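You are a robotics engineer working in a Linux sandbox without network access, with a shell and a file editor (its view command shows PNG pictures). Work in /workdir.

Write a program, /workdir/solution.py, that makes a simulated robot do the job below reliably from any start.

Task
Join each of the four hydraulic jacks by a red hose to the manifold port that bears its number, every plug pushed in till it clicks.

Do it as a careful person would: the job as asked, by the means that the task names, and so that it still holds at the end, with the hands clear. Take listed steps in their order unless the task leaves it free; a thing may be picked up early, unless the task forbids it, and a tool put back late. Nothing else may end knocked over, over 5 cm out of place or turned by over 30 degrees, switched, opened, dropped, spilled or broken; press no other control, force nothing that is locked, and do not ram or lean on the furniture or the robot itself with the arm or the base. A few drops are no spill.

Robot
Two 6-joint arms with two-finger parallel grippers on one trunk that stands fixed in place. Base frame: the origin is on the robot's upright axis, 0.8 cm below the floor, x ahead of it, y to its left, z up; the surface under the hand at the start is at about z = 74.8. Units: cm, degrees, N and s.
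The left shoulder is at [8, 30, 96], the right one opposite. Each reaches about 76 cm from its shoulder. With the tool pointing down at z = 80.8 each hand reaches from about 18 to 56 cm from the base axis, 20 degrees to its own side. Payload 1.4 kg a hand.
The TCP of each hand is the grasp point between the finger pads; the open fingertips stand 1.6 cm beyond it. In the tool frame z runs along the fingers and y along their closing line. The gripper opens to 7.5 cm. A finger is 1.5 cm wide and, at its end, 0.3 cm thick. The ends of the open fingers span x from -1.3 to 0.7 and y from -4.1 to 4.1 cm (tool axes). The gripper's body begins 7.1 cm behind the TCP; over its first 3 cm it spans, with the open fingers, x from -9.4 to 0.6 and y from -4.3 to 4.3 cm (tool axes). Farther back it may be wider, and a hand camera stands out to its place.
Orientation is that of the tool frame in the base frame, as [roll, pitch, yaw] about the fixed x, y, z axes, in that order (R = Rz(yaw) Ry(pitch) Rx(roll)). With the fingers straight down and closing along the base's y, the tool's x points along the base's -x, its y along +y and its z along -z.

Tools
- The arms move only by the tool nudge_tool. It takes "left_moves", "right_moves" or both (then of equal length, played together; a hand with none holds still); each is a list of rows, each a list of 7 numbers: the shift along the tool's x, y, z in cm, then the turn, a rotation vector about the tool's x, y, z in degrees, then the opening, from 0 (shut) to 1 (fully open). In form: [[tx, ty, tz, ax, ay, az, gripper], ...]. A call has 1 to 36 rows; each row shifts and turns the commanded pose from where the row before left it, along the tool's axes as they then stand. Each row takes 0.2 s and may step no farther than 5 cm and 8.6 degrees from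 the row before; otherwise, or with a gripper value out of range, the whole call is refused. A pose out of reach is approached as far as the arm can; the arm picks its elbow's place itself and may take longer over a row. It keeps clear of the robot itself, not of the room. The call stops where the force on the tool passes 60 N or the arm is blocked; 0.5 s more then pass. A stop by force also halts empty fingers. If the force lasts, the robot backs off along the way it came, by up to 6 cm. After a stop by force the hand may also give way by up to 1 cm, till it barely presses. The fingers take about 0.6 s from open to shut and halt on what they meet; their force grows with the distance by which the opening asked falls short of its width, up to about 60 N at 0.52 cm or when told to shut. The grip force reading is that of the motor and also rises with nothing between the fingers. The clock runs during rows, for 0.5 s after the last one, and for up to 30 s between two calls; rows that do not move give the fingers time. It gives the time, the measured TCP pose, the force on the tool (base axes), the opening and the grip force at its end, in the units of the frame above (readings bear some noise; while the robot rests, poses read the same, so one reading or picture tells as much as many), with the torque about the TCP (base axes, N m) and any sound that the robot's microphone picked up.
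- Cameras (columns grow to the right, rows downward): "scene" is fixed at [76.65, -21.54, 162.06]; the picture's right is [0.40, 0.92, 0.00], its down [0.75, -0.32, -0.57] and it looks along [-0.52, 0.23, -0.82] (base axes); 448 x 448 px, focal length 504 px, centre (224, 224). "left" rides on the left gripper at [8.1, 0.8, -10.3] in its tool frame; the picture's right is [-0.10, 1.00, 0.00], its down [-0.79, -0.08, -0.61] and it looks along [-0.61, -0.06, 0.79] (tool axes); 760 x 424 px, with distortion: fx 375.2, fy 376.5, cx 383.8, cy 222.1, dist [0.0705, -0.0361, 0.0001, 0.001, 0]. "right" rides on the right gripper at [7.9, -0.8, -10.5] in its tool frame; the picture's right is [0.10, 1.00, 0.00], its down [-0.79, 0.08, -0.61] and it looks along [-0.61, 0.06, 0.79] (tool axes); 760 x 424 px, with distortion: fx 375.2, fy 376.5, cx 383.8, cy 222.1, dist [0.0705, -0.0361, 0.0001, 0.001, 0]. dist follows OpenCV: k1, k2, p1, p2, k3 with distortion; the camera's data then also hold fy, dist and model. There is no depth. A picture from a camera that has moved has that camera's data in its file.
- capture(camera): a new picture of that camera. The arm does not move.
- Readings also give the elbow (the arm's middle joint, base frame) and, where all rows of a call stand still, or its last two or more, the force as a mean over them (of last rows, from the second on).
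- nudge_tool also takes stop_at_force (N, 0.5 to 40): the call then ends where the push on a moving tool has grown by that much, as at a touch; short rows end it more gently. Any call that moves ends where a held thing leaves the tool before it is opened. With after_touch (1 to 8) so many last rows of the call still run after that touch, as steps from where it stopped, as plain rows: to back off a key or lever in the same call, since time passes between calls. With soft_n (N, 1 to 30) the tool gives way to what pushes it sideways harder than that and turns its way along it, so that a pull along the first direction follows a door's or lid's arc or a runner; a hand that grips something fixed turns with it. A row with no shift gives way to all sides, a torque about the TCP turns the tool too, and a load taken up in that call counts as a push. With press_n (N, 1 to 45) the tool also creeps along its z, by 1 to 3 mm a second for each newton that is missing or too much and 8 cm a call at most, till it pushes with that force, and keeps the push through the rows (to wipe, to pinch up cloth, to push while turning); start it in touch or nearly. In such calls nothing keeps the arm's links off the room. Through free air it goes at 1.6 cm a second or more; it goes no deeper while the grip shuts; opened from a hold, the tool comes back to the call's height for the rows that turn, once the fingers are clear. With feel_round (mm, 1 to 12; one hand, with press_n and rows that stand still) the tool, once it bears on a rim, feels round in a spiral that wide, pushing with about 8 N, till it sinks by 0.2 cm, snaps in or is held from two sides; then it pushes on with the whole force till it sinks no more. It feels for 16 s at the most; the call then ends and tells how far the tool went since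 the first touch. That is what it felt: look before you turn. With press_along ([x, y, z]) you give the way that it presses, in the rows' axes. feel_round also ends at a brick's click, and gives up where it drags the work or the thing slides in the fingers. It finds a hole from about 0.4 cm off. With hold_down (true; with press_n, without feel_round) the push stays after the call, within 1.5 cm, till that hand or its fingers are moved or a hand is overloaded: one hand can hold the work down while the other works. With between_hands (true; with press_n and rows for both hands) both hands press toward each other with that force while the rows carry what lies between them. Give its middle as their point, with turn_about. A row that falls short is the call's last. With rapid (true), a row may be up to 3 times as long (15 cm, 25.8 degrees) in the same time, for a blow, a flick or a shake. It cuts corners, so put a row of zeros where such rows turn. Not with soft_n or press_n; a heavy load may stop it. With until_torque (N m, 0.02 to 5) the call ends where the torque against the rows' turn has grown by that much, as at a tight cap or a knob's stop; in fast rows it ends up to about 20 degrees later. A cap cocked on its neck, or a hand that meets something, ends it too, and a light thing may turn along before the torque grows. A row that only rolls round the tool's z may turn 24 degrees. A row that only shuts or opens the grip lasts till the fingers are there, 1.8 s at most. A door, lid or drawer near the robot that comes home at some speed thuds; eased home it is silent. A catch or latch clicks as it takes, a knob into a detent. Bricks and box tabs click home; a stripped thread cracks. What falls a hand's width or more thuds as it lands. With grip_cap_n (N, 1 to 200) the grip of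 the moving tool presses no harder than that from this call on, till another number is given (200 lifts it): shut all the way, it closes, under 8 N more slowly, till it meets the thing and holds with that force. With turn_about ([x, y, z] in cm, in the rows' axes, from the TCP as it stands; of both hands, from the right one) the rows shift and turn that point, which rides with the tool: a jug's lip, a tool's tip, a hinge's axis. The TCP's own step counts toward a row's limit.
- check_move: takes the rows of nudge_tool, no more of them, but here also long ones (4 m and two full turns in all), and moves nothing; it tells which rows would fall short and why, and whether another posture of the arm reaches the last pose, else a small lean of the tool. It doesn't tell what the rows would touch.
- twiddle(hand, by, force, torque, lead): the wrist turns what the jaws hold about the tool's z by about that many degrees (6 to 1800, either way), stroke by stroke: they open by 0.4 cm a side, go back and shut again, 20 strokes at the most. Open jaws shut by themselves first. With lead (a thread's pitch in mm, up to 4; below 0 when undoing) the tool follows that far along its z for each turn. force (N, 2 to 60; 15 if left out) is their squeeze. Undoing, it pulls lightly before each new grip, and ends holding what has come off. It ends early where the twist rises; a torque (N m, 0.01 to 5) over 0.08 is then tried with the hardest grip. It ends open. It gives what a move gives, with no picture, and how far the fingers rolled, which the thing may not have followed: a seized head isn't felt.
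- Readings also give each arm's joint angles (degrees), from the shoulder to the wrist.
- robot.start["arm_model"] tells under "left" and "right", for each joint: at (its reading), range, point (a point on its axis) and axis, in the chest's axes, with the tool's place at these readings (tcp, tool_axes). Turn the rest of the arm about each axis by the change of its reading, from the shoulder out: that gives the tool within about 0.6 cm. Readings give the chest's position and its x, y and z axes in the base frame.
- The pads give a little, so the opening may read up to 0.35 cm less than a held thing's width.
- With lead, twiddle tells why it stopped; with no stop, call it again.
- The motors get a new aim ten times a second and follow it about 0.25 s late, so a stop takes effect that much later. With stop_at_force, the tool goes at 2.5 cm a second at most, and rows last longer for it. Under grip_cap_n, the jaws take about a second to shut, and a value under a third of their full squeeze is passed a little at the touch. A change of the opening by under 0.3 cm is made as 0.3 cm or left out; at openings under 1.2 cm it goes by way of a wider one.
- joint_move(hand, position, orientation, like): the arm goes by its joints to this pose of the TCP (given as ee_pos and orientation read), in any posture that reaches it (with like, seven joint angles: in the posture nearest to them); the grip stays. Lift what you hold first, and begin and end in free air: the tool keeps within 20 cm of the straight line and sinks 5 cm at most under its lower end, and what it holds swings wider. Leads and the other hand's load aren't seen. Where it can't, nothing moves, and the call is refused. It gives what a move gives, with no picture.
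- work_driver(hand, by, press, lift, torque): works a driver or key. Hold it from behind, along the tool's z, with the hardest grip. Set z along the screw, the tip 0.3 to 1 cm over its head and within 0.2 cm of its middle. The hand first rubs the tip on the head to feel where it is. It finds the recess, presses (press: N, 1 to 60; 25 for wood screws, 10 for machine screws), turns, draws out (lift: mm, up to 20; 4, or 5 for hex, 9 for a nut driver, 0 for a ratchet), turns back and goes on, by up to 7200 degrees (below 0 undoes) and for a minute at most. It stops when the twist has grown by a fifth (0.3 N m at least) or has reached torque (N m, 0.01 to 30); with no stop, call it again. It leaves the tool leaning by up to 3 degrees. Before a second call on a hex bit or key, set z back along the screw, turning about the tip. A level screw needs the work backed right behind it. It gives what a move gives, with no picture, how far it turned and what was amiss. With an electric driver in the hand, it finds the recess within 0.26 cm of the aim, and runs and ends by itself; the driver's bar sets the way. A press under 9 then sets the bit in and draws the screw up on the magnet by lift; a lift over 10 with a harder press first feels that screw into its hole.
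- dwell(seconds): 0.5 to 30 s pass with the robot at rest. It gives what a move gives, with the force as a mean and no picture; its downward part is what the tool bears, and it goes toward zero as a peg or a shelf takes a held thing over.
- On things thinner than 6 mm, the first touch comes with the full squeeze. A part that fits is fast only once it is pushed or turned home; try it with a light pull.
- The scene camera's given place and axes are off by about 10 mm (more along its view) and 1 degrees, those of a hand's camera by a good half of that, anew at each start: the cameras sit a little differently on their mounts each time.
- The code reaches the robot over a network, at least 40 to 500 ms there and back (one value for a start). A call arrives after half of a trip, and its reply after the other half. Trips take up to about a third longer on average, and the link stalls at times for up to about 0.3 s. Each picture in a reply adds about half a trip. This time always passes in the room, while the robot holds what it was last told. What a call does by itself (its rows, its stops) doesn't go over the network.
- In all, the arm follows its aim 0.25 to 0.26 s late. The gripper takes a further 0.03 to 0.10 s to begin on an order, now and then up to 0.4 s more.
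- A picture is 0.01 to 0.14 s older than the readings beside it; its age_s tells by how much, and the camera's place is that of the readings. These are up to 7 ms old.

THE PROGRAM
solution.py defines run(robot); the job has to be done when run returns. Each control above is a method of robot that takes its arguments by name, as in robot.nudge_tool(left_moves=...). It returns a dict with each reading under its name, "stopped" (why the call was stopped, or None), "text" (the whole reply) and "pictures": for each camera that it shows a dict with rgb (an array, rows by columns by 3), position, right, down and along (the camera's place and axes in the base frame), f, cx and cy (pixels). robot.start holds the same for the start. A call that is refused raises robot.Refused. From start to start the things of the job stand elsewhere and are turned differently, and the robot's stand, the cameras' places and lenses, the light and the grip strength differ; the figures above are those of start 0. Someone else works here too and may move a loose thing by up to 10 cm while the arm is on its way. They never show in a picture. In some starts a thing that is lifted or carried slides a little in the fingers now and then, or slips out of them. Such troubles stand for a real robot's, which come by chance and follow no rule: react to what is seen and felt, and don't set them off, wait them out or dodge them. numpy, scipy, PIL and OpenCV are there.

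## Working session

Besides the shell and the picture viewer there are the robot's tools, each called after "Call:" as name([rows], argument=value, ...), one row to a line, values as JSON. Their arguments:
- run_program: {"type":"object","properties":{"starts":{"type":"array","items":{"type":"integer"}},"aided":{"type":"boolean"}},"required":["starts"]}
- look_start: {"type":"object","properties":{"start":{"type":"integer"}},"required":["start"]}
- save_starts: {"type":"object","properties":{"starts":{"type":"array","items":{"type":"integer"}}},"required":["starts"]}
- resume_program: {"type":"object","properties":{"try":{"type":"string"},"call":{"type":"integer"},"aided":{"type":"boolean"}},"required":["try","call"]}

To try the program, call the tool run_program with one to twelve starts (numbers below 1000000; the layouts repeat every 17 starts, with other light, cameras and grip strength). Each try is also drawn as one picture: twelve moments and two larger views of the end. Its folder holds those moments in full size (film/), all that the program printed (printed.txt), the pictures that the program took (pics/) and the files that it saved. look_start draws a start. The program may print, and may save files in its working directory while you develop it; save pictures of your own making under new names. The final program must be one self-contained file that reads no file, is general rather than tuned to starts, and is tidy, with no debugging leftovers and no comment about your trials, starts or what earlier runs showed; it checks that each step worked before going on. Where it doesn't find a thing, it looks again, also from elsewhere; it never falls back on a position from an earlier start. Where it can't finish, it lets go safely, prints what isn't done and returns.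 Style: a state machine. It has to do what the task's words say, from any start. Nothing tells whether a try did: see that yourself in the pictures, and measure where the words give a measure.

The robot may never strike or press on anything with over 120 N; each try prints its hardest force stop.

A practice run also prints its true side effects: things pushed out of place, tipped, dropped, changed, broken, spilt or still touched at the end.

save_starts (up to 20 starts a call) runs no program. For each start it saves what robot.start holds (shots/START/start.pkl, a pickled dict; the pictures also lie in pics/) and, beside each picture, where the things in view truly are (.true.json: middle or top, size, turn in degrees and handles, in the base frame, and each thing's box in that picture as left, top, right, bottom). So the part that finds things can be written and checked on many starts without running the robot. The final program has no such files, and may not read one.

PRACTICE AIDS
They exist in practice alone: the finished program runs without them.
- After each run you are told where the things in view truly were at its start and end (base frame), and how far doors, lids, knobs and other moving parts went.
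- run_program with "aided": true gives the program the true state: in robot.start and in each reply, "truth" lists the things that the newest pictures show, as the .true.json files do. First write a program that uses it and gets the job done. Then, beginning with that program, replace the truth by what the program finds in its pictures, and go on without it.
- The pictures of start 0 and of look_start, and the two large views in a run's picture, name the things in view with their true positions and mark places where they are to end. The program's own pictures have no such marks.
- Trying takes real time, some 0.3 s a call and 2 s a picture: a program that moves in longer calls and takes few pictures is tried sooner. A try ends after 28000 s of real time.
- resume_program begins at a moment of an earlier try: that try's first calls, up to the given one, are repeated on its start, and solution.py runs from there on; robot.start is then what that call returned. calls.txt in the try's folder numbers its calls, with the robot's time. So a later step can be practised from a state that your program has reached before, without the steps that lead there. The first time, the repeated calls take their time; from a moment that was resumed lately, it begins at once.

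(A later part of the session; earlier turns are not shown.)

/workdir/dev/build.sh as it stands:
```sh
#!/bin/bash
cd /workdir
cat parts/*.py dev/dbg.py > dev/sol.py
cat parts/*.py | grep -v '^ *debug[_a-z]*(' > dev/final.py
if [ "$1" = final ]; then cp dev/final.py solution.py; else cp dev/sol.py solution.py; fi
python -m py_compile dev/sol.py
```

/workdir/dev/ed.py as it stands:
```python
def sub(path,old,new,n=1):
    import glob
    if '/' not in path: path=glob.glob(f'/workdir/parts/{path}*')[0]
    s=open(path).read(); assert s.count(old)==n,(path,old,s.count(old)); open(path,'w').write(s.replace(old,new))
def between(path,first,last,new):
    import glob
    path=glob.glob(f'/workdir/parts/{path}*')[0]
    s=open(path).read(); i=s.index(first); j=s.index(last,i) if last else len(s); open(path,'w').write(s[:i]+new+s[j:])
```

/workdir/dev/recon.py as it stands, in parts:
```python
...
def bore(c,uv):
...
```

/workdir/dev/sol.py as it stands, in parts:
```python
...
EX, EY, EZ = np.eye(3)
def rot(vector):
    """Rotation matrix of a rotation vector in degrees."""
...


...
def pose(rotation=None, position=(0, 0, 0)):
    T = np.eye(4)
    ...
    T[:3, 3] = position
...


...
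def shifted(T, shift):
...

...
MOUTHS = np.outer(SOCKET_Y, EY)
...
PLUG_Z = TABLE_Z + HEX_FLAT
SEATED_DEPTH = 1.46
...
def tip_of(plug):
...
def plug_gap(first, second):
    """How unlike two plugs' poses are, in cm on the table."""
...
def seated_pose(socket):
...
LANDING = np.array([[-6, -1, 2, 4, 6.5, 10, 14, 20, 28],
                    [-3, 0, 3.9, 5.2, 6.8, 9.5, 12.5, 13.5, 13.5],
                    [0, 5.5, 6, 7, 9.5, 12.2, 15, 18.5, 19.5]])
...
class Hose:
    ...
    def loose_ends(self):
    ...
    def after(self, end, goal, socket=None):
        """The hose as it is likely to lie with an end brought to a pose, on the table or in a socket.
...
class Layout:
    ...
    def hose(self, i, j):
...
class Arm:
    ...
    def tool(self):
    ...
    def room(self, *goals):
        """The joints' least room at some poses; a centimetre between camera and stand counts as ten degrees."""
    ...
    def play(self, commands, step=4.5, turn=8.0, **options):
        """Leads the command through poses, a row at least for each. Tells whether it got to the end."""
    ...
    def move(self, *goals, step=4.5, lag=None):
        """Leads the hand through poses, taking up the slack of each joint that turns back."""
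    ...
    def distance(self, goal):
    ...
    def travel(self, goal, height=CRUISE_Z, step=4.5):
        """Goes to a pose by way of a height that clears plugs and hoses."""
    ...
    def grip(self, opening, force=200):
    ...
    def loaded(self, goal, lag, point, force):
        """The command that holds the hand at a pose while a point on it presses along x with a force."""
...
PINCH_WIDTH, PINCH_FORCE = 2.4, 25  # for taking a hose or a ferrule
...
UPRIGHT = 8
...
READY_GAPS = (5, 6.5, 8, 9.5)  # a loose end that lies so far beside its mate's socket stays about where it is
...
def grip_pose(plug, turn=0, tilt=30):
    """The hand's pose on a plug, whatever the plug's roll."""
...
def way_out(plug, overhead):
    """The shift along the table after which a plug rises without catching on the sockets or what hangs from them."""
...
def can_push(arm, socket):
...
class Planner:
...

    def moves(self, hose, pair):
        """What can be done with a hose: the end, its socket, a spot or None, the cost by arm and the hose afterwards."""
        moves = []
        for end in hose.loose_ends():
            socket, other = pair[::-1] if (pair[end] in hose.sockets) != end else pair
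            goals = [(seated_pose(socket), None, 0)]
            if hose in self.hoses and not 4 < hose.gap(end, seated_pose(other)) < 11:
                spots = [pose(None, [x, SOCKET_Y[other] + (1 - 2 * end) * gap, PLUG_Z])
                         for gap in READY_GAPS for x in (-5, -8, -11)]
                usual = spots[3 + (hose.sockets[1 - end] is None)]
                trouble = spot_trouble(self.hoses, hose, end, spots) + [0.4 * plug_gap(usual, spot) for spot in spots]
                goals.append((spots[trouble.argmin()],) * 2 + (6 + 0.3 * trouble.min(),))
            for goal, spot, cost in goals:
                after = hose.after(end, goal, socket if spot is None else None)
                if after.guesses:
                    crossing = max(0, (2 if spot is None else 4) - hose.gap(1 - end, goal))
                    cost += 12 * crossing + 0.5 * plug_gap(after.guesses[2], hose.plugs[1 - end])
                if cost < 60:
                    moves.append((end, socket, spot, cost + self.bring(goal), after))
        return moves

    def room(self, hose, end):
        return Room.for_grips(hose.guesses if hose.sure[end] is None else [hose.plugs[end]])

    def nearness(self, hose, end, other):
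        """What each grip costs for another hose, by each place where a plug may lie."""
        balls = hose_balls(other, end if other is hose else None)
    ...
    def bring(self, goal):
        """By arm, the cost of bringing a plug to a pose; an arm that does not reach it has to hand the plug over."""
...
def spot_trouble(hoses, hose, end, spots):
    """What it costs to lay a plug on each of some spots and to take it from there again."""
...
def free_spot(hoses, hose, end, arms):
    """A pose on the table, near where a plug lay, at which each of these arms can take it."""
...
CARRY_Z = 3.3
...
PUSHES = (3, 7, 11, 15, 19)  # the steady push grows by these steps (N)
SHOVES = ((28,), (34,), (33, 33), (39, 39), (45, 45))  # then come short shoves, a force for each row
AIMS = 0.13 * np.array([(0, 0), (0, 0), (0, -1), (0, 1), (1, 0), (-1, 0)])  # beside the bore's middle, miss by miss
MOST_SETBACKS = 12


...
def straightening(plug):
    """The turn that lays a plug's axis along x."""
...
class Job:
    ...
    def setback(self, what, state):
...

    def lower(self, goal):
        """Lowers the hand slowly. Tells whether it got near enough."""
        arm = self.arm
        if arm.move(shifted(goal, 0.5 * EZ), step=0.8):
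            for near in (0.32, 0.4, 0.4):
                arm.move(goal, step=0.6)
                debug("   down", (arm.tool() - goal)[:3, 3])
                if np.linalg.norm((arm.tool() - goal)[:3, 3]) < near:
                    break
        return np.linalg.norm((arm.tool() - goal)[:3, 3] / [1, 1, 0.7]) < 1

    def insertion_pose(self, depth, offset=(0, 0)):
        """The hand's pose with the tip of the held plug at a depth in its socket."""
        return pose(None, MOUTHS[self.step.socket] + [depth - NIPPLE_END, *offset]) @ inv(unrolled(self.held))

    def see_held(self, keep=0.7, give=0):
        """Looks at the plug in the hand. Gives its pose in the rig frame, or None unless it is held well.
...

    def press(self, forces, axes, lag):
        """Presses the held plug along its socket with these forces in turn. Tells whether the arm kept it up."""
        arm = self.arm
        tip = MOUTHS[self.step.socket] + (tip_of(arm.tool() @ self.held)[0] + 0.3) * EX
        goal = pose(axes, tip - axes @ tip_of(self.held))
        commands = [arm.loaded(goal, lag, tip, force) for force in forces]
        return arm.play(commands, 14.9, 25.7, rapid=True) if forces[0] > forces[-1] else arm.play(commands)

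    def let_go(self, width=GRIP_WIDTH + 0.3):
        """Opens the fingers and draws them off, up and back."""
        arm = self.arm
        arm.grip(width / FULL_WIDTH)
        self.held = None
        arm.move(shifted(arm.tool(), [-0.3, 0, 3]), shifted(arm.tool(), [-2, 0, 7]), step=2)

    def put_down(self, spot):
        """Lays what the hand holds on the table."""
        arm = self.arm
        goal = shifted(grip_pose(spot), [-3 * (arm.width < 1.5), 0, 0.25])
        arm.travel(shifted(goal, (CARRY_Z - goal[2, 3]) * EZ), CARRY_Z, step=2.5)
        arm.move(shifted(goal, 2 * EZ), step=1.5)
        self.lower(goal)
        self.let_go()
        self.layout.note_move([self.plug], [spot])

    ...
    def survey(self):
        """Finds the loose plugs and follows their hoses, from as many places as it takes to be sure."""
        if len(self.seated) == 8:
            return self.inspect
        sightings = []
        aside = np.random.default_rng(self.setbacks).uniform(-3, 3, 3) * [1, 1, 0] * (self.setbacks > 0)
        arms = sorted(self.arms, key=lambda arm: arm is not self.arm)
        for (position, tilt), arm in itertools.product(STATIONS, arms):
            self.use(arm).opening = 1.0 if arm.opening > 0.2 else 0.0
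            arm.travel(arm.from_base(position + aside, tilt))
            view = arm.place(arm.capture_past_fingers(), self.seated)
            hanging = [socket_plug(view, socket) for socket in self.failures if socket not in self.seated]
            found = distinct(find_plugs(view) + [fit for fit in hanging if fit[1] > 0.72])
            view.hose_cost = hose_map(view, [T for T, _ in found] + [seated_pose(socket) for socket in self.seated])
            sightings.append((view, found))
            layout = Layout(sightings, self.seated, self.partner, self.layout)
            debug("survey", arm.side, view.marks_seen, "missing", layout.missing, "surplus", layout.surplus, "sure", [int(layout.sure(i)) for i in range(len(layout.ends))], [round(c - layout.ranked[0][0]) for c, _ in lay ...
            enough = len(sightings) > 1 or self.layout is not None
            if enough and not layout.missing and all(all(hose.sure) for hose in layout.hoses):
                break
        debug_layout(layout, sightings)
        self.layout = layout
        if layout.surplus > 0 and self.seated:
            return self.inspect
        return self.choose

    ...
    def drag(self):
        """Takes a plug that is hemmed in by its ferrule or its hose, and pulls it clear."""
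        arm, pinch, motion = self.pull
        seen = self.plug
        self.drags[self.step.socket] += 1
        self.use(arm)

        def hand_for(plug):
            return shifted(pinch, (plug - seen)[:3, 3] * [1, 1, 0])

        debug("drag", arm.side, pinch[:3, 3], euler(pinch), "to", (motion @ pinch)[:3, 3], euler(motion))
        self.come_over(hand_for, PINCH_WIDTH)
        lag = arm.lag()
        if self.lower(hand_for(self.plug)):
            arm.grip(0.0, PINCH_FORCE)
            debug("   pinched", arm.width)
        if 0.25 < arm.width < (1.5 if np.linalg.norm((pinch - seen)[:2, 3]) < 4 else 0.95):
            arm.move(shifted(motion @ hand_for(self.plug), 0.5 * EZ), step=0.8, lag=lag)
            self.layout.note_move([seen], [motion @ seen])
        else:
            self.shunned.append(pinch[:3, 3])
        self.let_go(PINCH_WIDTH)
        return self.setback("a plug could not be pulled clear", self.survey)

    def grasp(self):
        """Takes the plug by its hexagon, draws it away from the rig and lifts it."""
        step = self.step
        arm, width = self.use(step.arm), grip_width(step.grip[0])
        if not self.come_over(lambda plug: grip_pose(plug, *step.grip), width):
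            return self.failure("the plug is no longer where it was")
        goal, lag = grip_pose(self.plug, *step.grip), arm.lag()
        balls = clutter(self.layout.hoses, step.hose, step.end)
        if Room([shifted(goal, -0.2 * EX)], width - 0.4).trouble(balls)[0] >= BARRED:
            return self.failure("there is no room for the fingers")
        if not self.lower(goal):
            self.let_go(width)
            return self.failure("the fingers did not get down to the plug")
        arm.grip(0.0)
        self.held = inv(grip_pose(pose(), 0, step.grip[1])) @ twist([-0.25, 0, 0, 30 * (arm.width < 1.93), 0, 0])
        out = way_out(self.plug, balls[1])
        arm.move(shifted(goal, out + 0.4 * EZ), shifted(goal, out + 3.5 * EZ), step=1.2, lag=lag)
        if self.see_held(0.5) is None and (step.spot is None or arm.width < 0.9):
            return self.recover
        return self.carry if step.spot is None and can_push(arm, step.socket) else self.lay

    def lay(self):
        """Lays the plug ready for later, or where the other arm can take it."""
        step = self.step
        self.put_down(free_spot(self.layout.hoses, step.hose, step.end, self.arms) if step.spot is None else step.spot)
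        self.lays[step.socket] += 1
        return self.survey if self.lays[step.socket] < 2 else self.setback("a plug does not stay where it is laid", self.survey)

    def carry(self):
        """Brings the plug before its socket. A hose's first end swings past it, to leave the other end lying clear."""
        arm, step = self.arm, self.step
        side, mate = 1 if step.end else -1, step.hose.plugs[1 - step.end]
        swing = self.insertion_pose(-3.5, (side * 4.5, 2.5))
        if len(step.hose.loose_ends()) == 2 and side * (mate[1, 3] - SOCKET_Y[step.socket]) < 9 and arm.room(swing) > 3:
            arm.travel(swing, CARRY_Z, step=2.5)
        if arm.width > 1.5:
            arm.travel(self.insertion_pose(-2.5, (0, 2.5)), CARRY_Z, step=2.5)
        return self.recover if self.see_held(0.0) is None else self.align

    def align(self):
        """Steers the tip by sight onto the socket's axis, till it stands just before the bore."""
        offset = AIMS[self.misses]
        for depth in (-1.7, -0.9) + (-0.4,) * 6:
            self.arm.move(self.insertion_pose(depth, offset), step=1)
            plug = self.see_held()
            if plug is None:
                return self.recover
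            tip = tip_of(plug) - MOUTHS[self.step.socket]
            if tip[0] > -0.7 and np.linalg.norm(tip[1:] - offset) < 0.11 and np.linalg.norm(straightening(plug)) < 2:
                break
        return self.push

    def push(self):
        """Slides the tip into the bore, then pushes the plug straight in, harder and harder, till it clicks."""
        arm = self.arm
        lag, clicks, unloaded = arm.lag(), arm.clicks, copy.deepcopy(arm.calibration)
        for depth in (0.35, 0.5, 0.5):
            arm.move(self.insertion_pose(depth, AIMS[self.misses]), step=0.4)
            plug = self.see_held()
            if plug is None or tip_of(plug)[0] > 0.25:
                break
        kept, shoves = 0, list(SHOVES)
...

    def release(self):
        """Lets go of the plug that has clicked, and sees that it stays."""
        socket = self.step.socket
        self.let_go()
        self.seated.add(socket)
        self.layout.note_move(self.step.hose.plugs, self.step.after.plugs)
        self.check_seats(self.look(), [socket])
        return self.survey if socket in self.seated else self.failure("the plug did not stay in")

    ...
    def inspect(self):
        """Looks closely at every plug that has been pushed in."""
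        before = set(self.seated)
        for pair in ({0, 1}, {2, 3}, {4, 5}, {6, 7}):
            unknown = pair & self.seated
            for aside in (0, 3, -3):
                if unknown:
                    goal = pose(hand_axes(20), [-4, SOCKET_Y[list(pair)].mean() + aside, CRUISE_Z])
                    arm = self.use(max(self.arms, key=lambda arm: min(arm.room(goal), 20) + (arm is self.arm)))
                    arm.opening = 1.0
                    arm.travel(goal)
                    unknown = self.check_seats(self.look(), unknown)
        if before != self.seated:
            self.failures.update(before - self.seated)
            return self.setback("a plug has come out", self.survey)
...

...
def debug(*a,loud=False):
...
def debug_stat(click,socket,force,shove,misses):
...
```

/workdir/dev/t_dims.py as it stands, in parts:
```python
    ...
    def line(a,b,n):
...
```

```bash
cd /workdir && cat > dev/e2.py <<'EOF'
from ed import *
between('g_space','    def moves(self, hose, pair)','    def room(self, hose','''    def moves(self, hose, pair):
        """What can be done with a hose: the end, its socket, a spot or None, the cost by arm and the hose afterwards."""
        moves = []
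        for end in hose.loose_ends():
            socket = pair[1 - end] if pair[end] in hose.sockets else pair[end]
            goal, mate = seated_pose(socket), seated_pose(sum(pair) - socket)
            moves.append((end, socket, None, self.upset(hose, end, goal, 2) + self.bring(goal), hose.after(end, goal, socket)))
            if hose in self.hoses and not 4 < hose.gap(end, mate) < 11:
                spots = [pose(None, [x, mate[1, 3] + (1 - 2 * end) * gap, PLUG_Z]) for gap in READY_GAPS for x in (-5, -8, -11)]
                usual = spots[2 + len(hose.loose_ends())]
                costs = 0.3 * spot_trouble(self.hoses, hose, end, spots)
                costs += [6 + 0.12 * plug_gap(usual, spot) + self.upset(hose, end, spot, 4) for spot in spots]
                spot = spots[costs.argmin()]
                if costs.min() < 40:
                    moves.append((end, socket, spot, costs.min() + self.bring(spot), hose.after(end, spot)))
        return moves

    @staticmethod
    def upset(hose, end, goal, least):
        """What it costs that a loose other end is pulled along, or left with less than some gap, so that the hose twists."""
        if hose.sockets[1 - end] is not None:
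            return 0
        gap = hose.gap(1 - end, goal)
        return 12 * max(0, least - gap) + 0.5 * max(0, gap - np.interp(gap, LANDING[0], LANDING[1]))

''')
sub('h_job','''MOST_SETBACKS = 12
''','''TUG = 14  # the pull (N) that a plug has to stand if it seems home without a click
MOST_SETBACKS = 14
''')
between('h_job','    def lower(self','    def insertion_pose','''    def lower(self, goal):
        """Lowers the hand slowly, but not on against something in the way. Tells whether it got near enough."""
        arm = self.arm
        for above, near in ((0.5, 0), (0, 0.32), (0, 0.4), (0, 0.4)):
            aim = shifted(goal, above * EZ)
            moved = arm.move(aim, step=0.7)
            debug("   down", (arm.tool() - aim)[:3, 3])
            if not moved or arm.distance(aim) < near or (arm.tool() - aim)[2, 3] > 0.8:
                break
        return np.linalg.norm((arm.tool() - goal)[:3, 3] / [1, 1, 0.7]) < 1

''')
sub('h_job','''    def let_go(self''','''    def ease(self, first, last, lag):
        """Takes the force on the held plug down from one value to another, where it stands."""
        arm = self.arm
        tip = tip_of(arm.tool() @ self.held)
        arm.play([arm.loaded(arm.tool(), lag, tip, force) for force in [*range(first - 4, last, -4), last, last]])

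    def let_go(self''')
sub('h_job','''        goal = shifted(grip_pose(spot), [-3''','''        goal = shifted(grip_pose(spot, 0, min(self.step.grip[1], 30)), [-3''')
sub('h_job','''        out = way_out(self.plug, balls[1])
        arm.move(shifted(goal, out + 0.4 * EZ), shifted(goal, out + 3.5 * EZ), step=1.2, lag=lag)
        if self.see_held(0.5) is None and (step.spot is None or arm.width < 0.9):
            return self.recover
        return self.carry if step.spot is None and can_push(arm, step.socket) else self.lay
''','''        out = shifted(goal, way_out(self.plug, np.vstack(balls[:2])))
        arm.move(shifted(out, 0.4 * EZ), shifted(out, 3.5 * EZ), step=1.2, lag=lag)
        debug("   lifted", (arm.tool() - out)[:3, 3] - 3.5 * EZ, arm.width)
        if arm.width < 0.9 or (arm.tool() - out)[2, 3] < 2.1:
            return self.recover
        if step.spot is not None or step.grip[1] == UPRIGHT or not can_push(arm, step.socket):
            return self.lay
        return self.recover if self.see_held(0.5) is None else self.carry
''')
between('h_job','    def lay(self)','    def release(self)','''    def lay(self):
        """Lays the plug ready for later, or where it can be taken in a better grip or by the other arm."""
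        step = self.step
        arms = [arm for arm in self.arms if arm is step.arm or not can_push(step.arm, step.socket)]
        self.put_down(free_spot(self.layout.hoses, step.hose, step.end, arms) if step.spot is None else step.spot)
        self.lays[step.socket] += 1
        return self.survey if self.lays[step.socket] < 3 else self.setback("a plug does not stay where it is laid", self.survey)

    def carry(self):
        """Brings the plug before its socket. It swings past it to push a loose other end out of the way."""
        arm, step = self.arm, self.step
        stops = [self.insertion_pose(-2.5, (0, 2.5))]
        swing = min(8 - step.hose.gap(1 - step.end, seated_pose(step.socket)), 4.5)
        if len(step.hose.loose_ends()) == 2 and swing > 2:
            stops.insert(0, self.insertion_pose(-3.5, ((2 * step.end - 1) * swing, 2.5)))
        for stop in stops:
            if arm.room(stop) > 3:
                arm.travel(stop, CARRY_Z, step=2.5)
                debug("   carried", (arm.tool() - stop)[:3, 3])
                if arm.width < 1.5 or arm.distance(stop) > 3:
                    return self.recover
        return self.recover if self.see_held(0.0) is None else self.align

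    def align(self):
        """Steers the tip by sight onto the socket's axis, till it stands just before the bore."""
        offset = AIMS[self.misses]
        for depth in (-1.7, -0.9) + (-0.4,) * 6:
            self.arm.move(self.insertion_pose(depth, offset), step=1)
            plug = self.see_held()
            if plug is None:
                return self.recover
            tip = tip_of(plug) - MOUTHS[self.step.socket]
            if tip[0] > -0.7 and np.linalg.norm(tip[1:] - offset) < 0.11 and np.linalg.norm(straightening(plug)) < 2:
                break
        return self.push if np.linalg.norm(tip[1:]) < 0.6 else self.recover

    def push(self):
        """Slides the tip into the bore, then pushes the plug straight in, harder and harder, till it clicks."""
        arm = self.arm
        lag, clicks, unloaded = arm.lag(), arm.clicks, copy.deepcopy(arm.calibration)
        for aim in (0.35, 0.5, 0.5):
            arm.move(self.insertion_pose(aim, AIMS[self.misses]), step=0.4)
            depth = self.see_depth(0.7)
            if not -1 < depth < 0.25:
                break
        kept, shoves, home = 0, list(SHOVES), False
        for _ in range(len(SHOVES) * (len(PUSHES) + 1)):
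            if home or not shoves or depth < (0.03 * kept - 0.15 if kept > 5 else -1):
                break
            if kept <= 0:
                axes, trim = self.insertion_pose(0)[:3, :3], np.zeros(3)
            trim = np.clip(trim + 0.6 * straightening(arm.tool() @ self.held) * (kept > 0), -7, 7)
            force = next((force for force in PUSHES if force > kept), kept)
            shove = shoves.pop(0) if force == kept else ()
            kept = force * self.press([*shove, force, force], rot(trim) @ axes, lag)
            debug("  push", force, shove, "kept", kept, "click", arm.clicks - clicks, "trim", trim)
            debug_stat(arm.clicks > clicks, self.step.socket, force, shove, self.misses)
            home = arm.clicks > clicks
            depth = depth if home else self.see_depth(0.5)
            if not home and sum(shove) > 30 and depth > SEATED_DEPTH - 0.1:
                self.ease(kept, -TUG, lag)
                kept, depth = -TUG, self.see_depth(0.3)
                home = depth > SEATED_DEPTH - 0.15
                debug("TUG", home, loud=True)
        self.ease(kept, 0, lag)
        arm.calibration = unloaded
        return self.release if home or arm.clicks > clicks else self.withdraw

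    def withdraw(self):
        """Draws a plug that did not go in back from its socket, to aim anew."""
        self.misses += 1
        debug("MISS", self.step.socket, loud=True)
        for _ in range(2):
            self.see_held(0.3)
            self.arm.move(self.insertion_pose(-1.7), step=0.6)
        if self.see_depth(0.3) > SEATED_DEPTH - 0.15:
            return self.release
        return self.recover if self.misses == len(AIMS) or self.see_held() is None else self.align

''')
sub('h_job','''    def press(self''','''    def see_depth(self, keep):
        """How deep the held plug's tip is in its socket; minus infinity if it is not held well or not in line."""
        plug = self.see_held(keep, 6)
        in_line = plug is not None and np.linalg.norm((tip_of(plug) - MOUTHS[self.step.socket])[1:]) < 0.8
        return tip_of(plug)[0] if in_line else -np.inf

    def press(self''')
sub('h_job','''        if len(self.seated) == 8:
            return self.inspect
''','''        if len(self.seated) == 8 or any(arm.pops for arm in self.arms):
            return self.inspect
''')
sub('h_job','''        before = set(self.seated)
''','''        before, popped = set(self.seated), any(arm.pops for arm in self.arms)
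        for arm in self.arms:
            arm.pops = 0
''')
sub('h_job','if before != self.seated:','if popped or before != self.seated:')
sub('h_job','''        self.let_go(PINCH_WIDTH)
        return self.setback("a plug could not be pulled clear", self.survey)''','''        self.let_go(PINCH_WIDTH)
        return self.setback("a plug could not be pulled clear", self.survey)''')
EOF
cd dev && python e2.py && cd .. && bash dev/build.sh && export OMP_NUM_THREADS=1; for r in $(cat dev/firsts.txt); do echo $r:0; done | xargs -P2 -n9 python dev/t_seq.py | sort -V
```

```text
start10:0 5s  27 P(-8,12)1l:10 0l:2 3l:2 2l:2 1l:3 7r:0 5l:2 4l:8 6r:1
start11:0 4s  13 5r:0 7r:1 4r:6 6r:1 2l:0 0l:2 3l:4 1l:1
start12:0 5s  19 2l:0 0l:2 3l:4 1l:1 P(-8,-13)6r:7 5r:0 7r:1 4r:4 6r:1
start13:0 7s  59 P(-8,12)1l:7 2l:0 3l:5 0l:15 1l:1 P(-8,-13)6r:9 5r:0 7r:10 4r:20 6r:1
start14:0 6s  54 P(-8,12)1l:7 0l:0 2l:26 3l:5 1l:1 P(-8,-12)6r:9 5r:1 7r:6 4r:3 6r:3
start15:0 6s  17 0l:0 3l:3 2l:0 1l:1 P(-8,-12)6r:8 7r:0 4r:1 5r:5 6r:1
start16:0 5s  36 7r:0 5r:2 4r:2 6r:3 P(-8,12)1l:8 0l:1 2l:3 3l:22 1l:2
_start0:0 6s  72 P(-8,12)1l:8 2l:2 0l:4 3l:7 1l:1 P(-5,-12)6r:18 5r:0 7r:1 4r:43 6r:1
_start1:0 6s  25 P(-8,-12)6r:8 7r:0 4r:1 5r:0 6r:1 P(-5,20)3l:11 0l:0 3l:2 1l:4 2l:3
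_start2:0 8s  46 P(-8,-11)5l:7 P(-8,12)1l:8 0l:0 3l:2 2l:0 1l:1 P(-11,-20)4r:15 7r:4 4r:1 5r:1 6r:15
_start3:0 8s  40 P(-8,12)1l:7 P(-8,18)3l:7 0l:0 3l:2 2l:1 1l:1 4r:7 7r:19 6r:0 5r:2
_start4:0 6s  23 5r:0 7r:4 4r:5 6r:1 2l:0 0l:1 3l:12 1l:2
_start5:0 6s  16 2l:0 0l:1 3l:4 1l:2 P(-8,-10)5r:7 7r:1 4r:1 5r:0 6r:1
_start6:0 7s  44 0l:1 2l:3 3l:2 1l:5 7r:1 4r:6 5r:33 6r:1
_start7:0 6s  22 P(-8,-20)4r:8 5r:0 7r:1 4r:2 6r:1 P(-11,13)1l:8 0l:0 3l:1 2l:2 1l:1
_start8:0 6s  35 P(-8,12)1l:9 0l:1 3l:1 2l:0 1l:1 P(-8,-10)5r:6 P(-5,-20)4r:19 7r:0 4r:1 5r:0 6r:2
_start9:0 5s  25 P(-5,-12)6r:8 7r:0 4r:3 5l:2 6r:1 P(-8,20)3l:9 0l:0 3l:1 1l:1 2l:3
```

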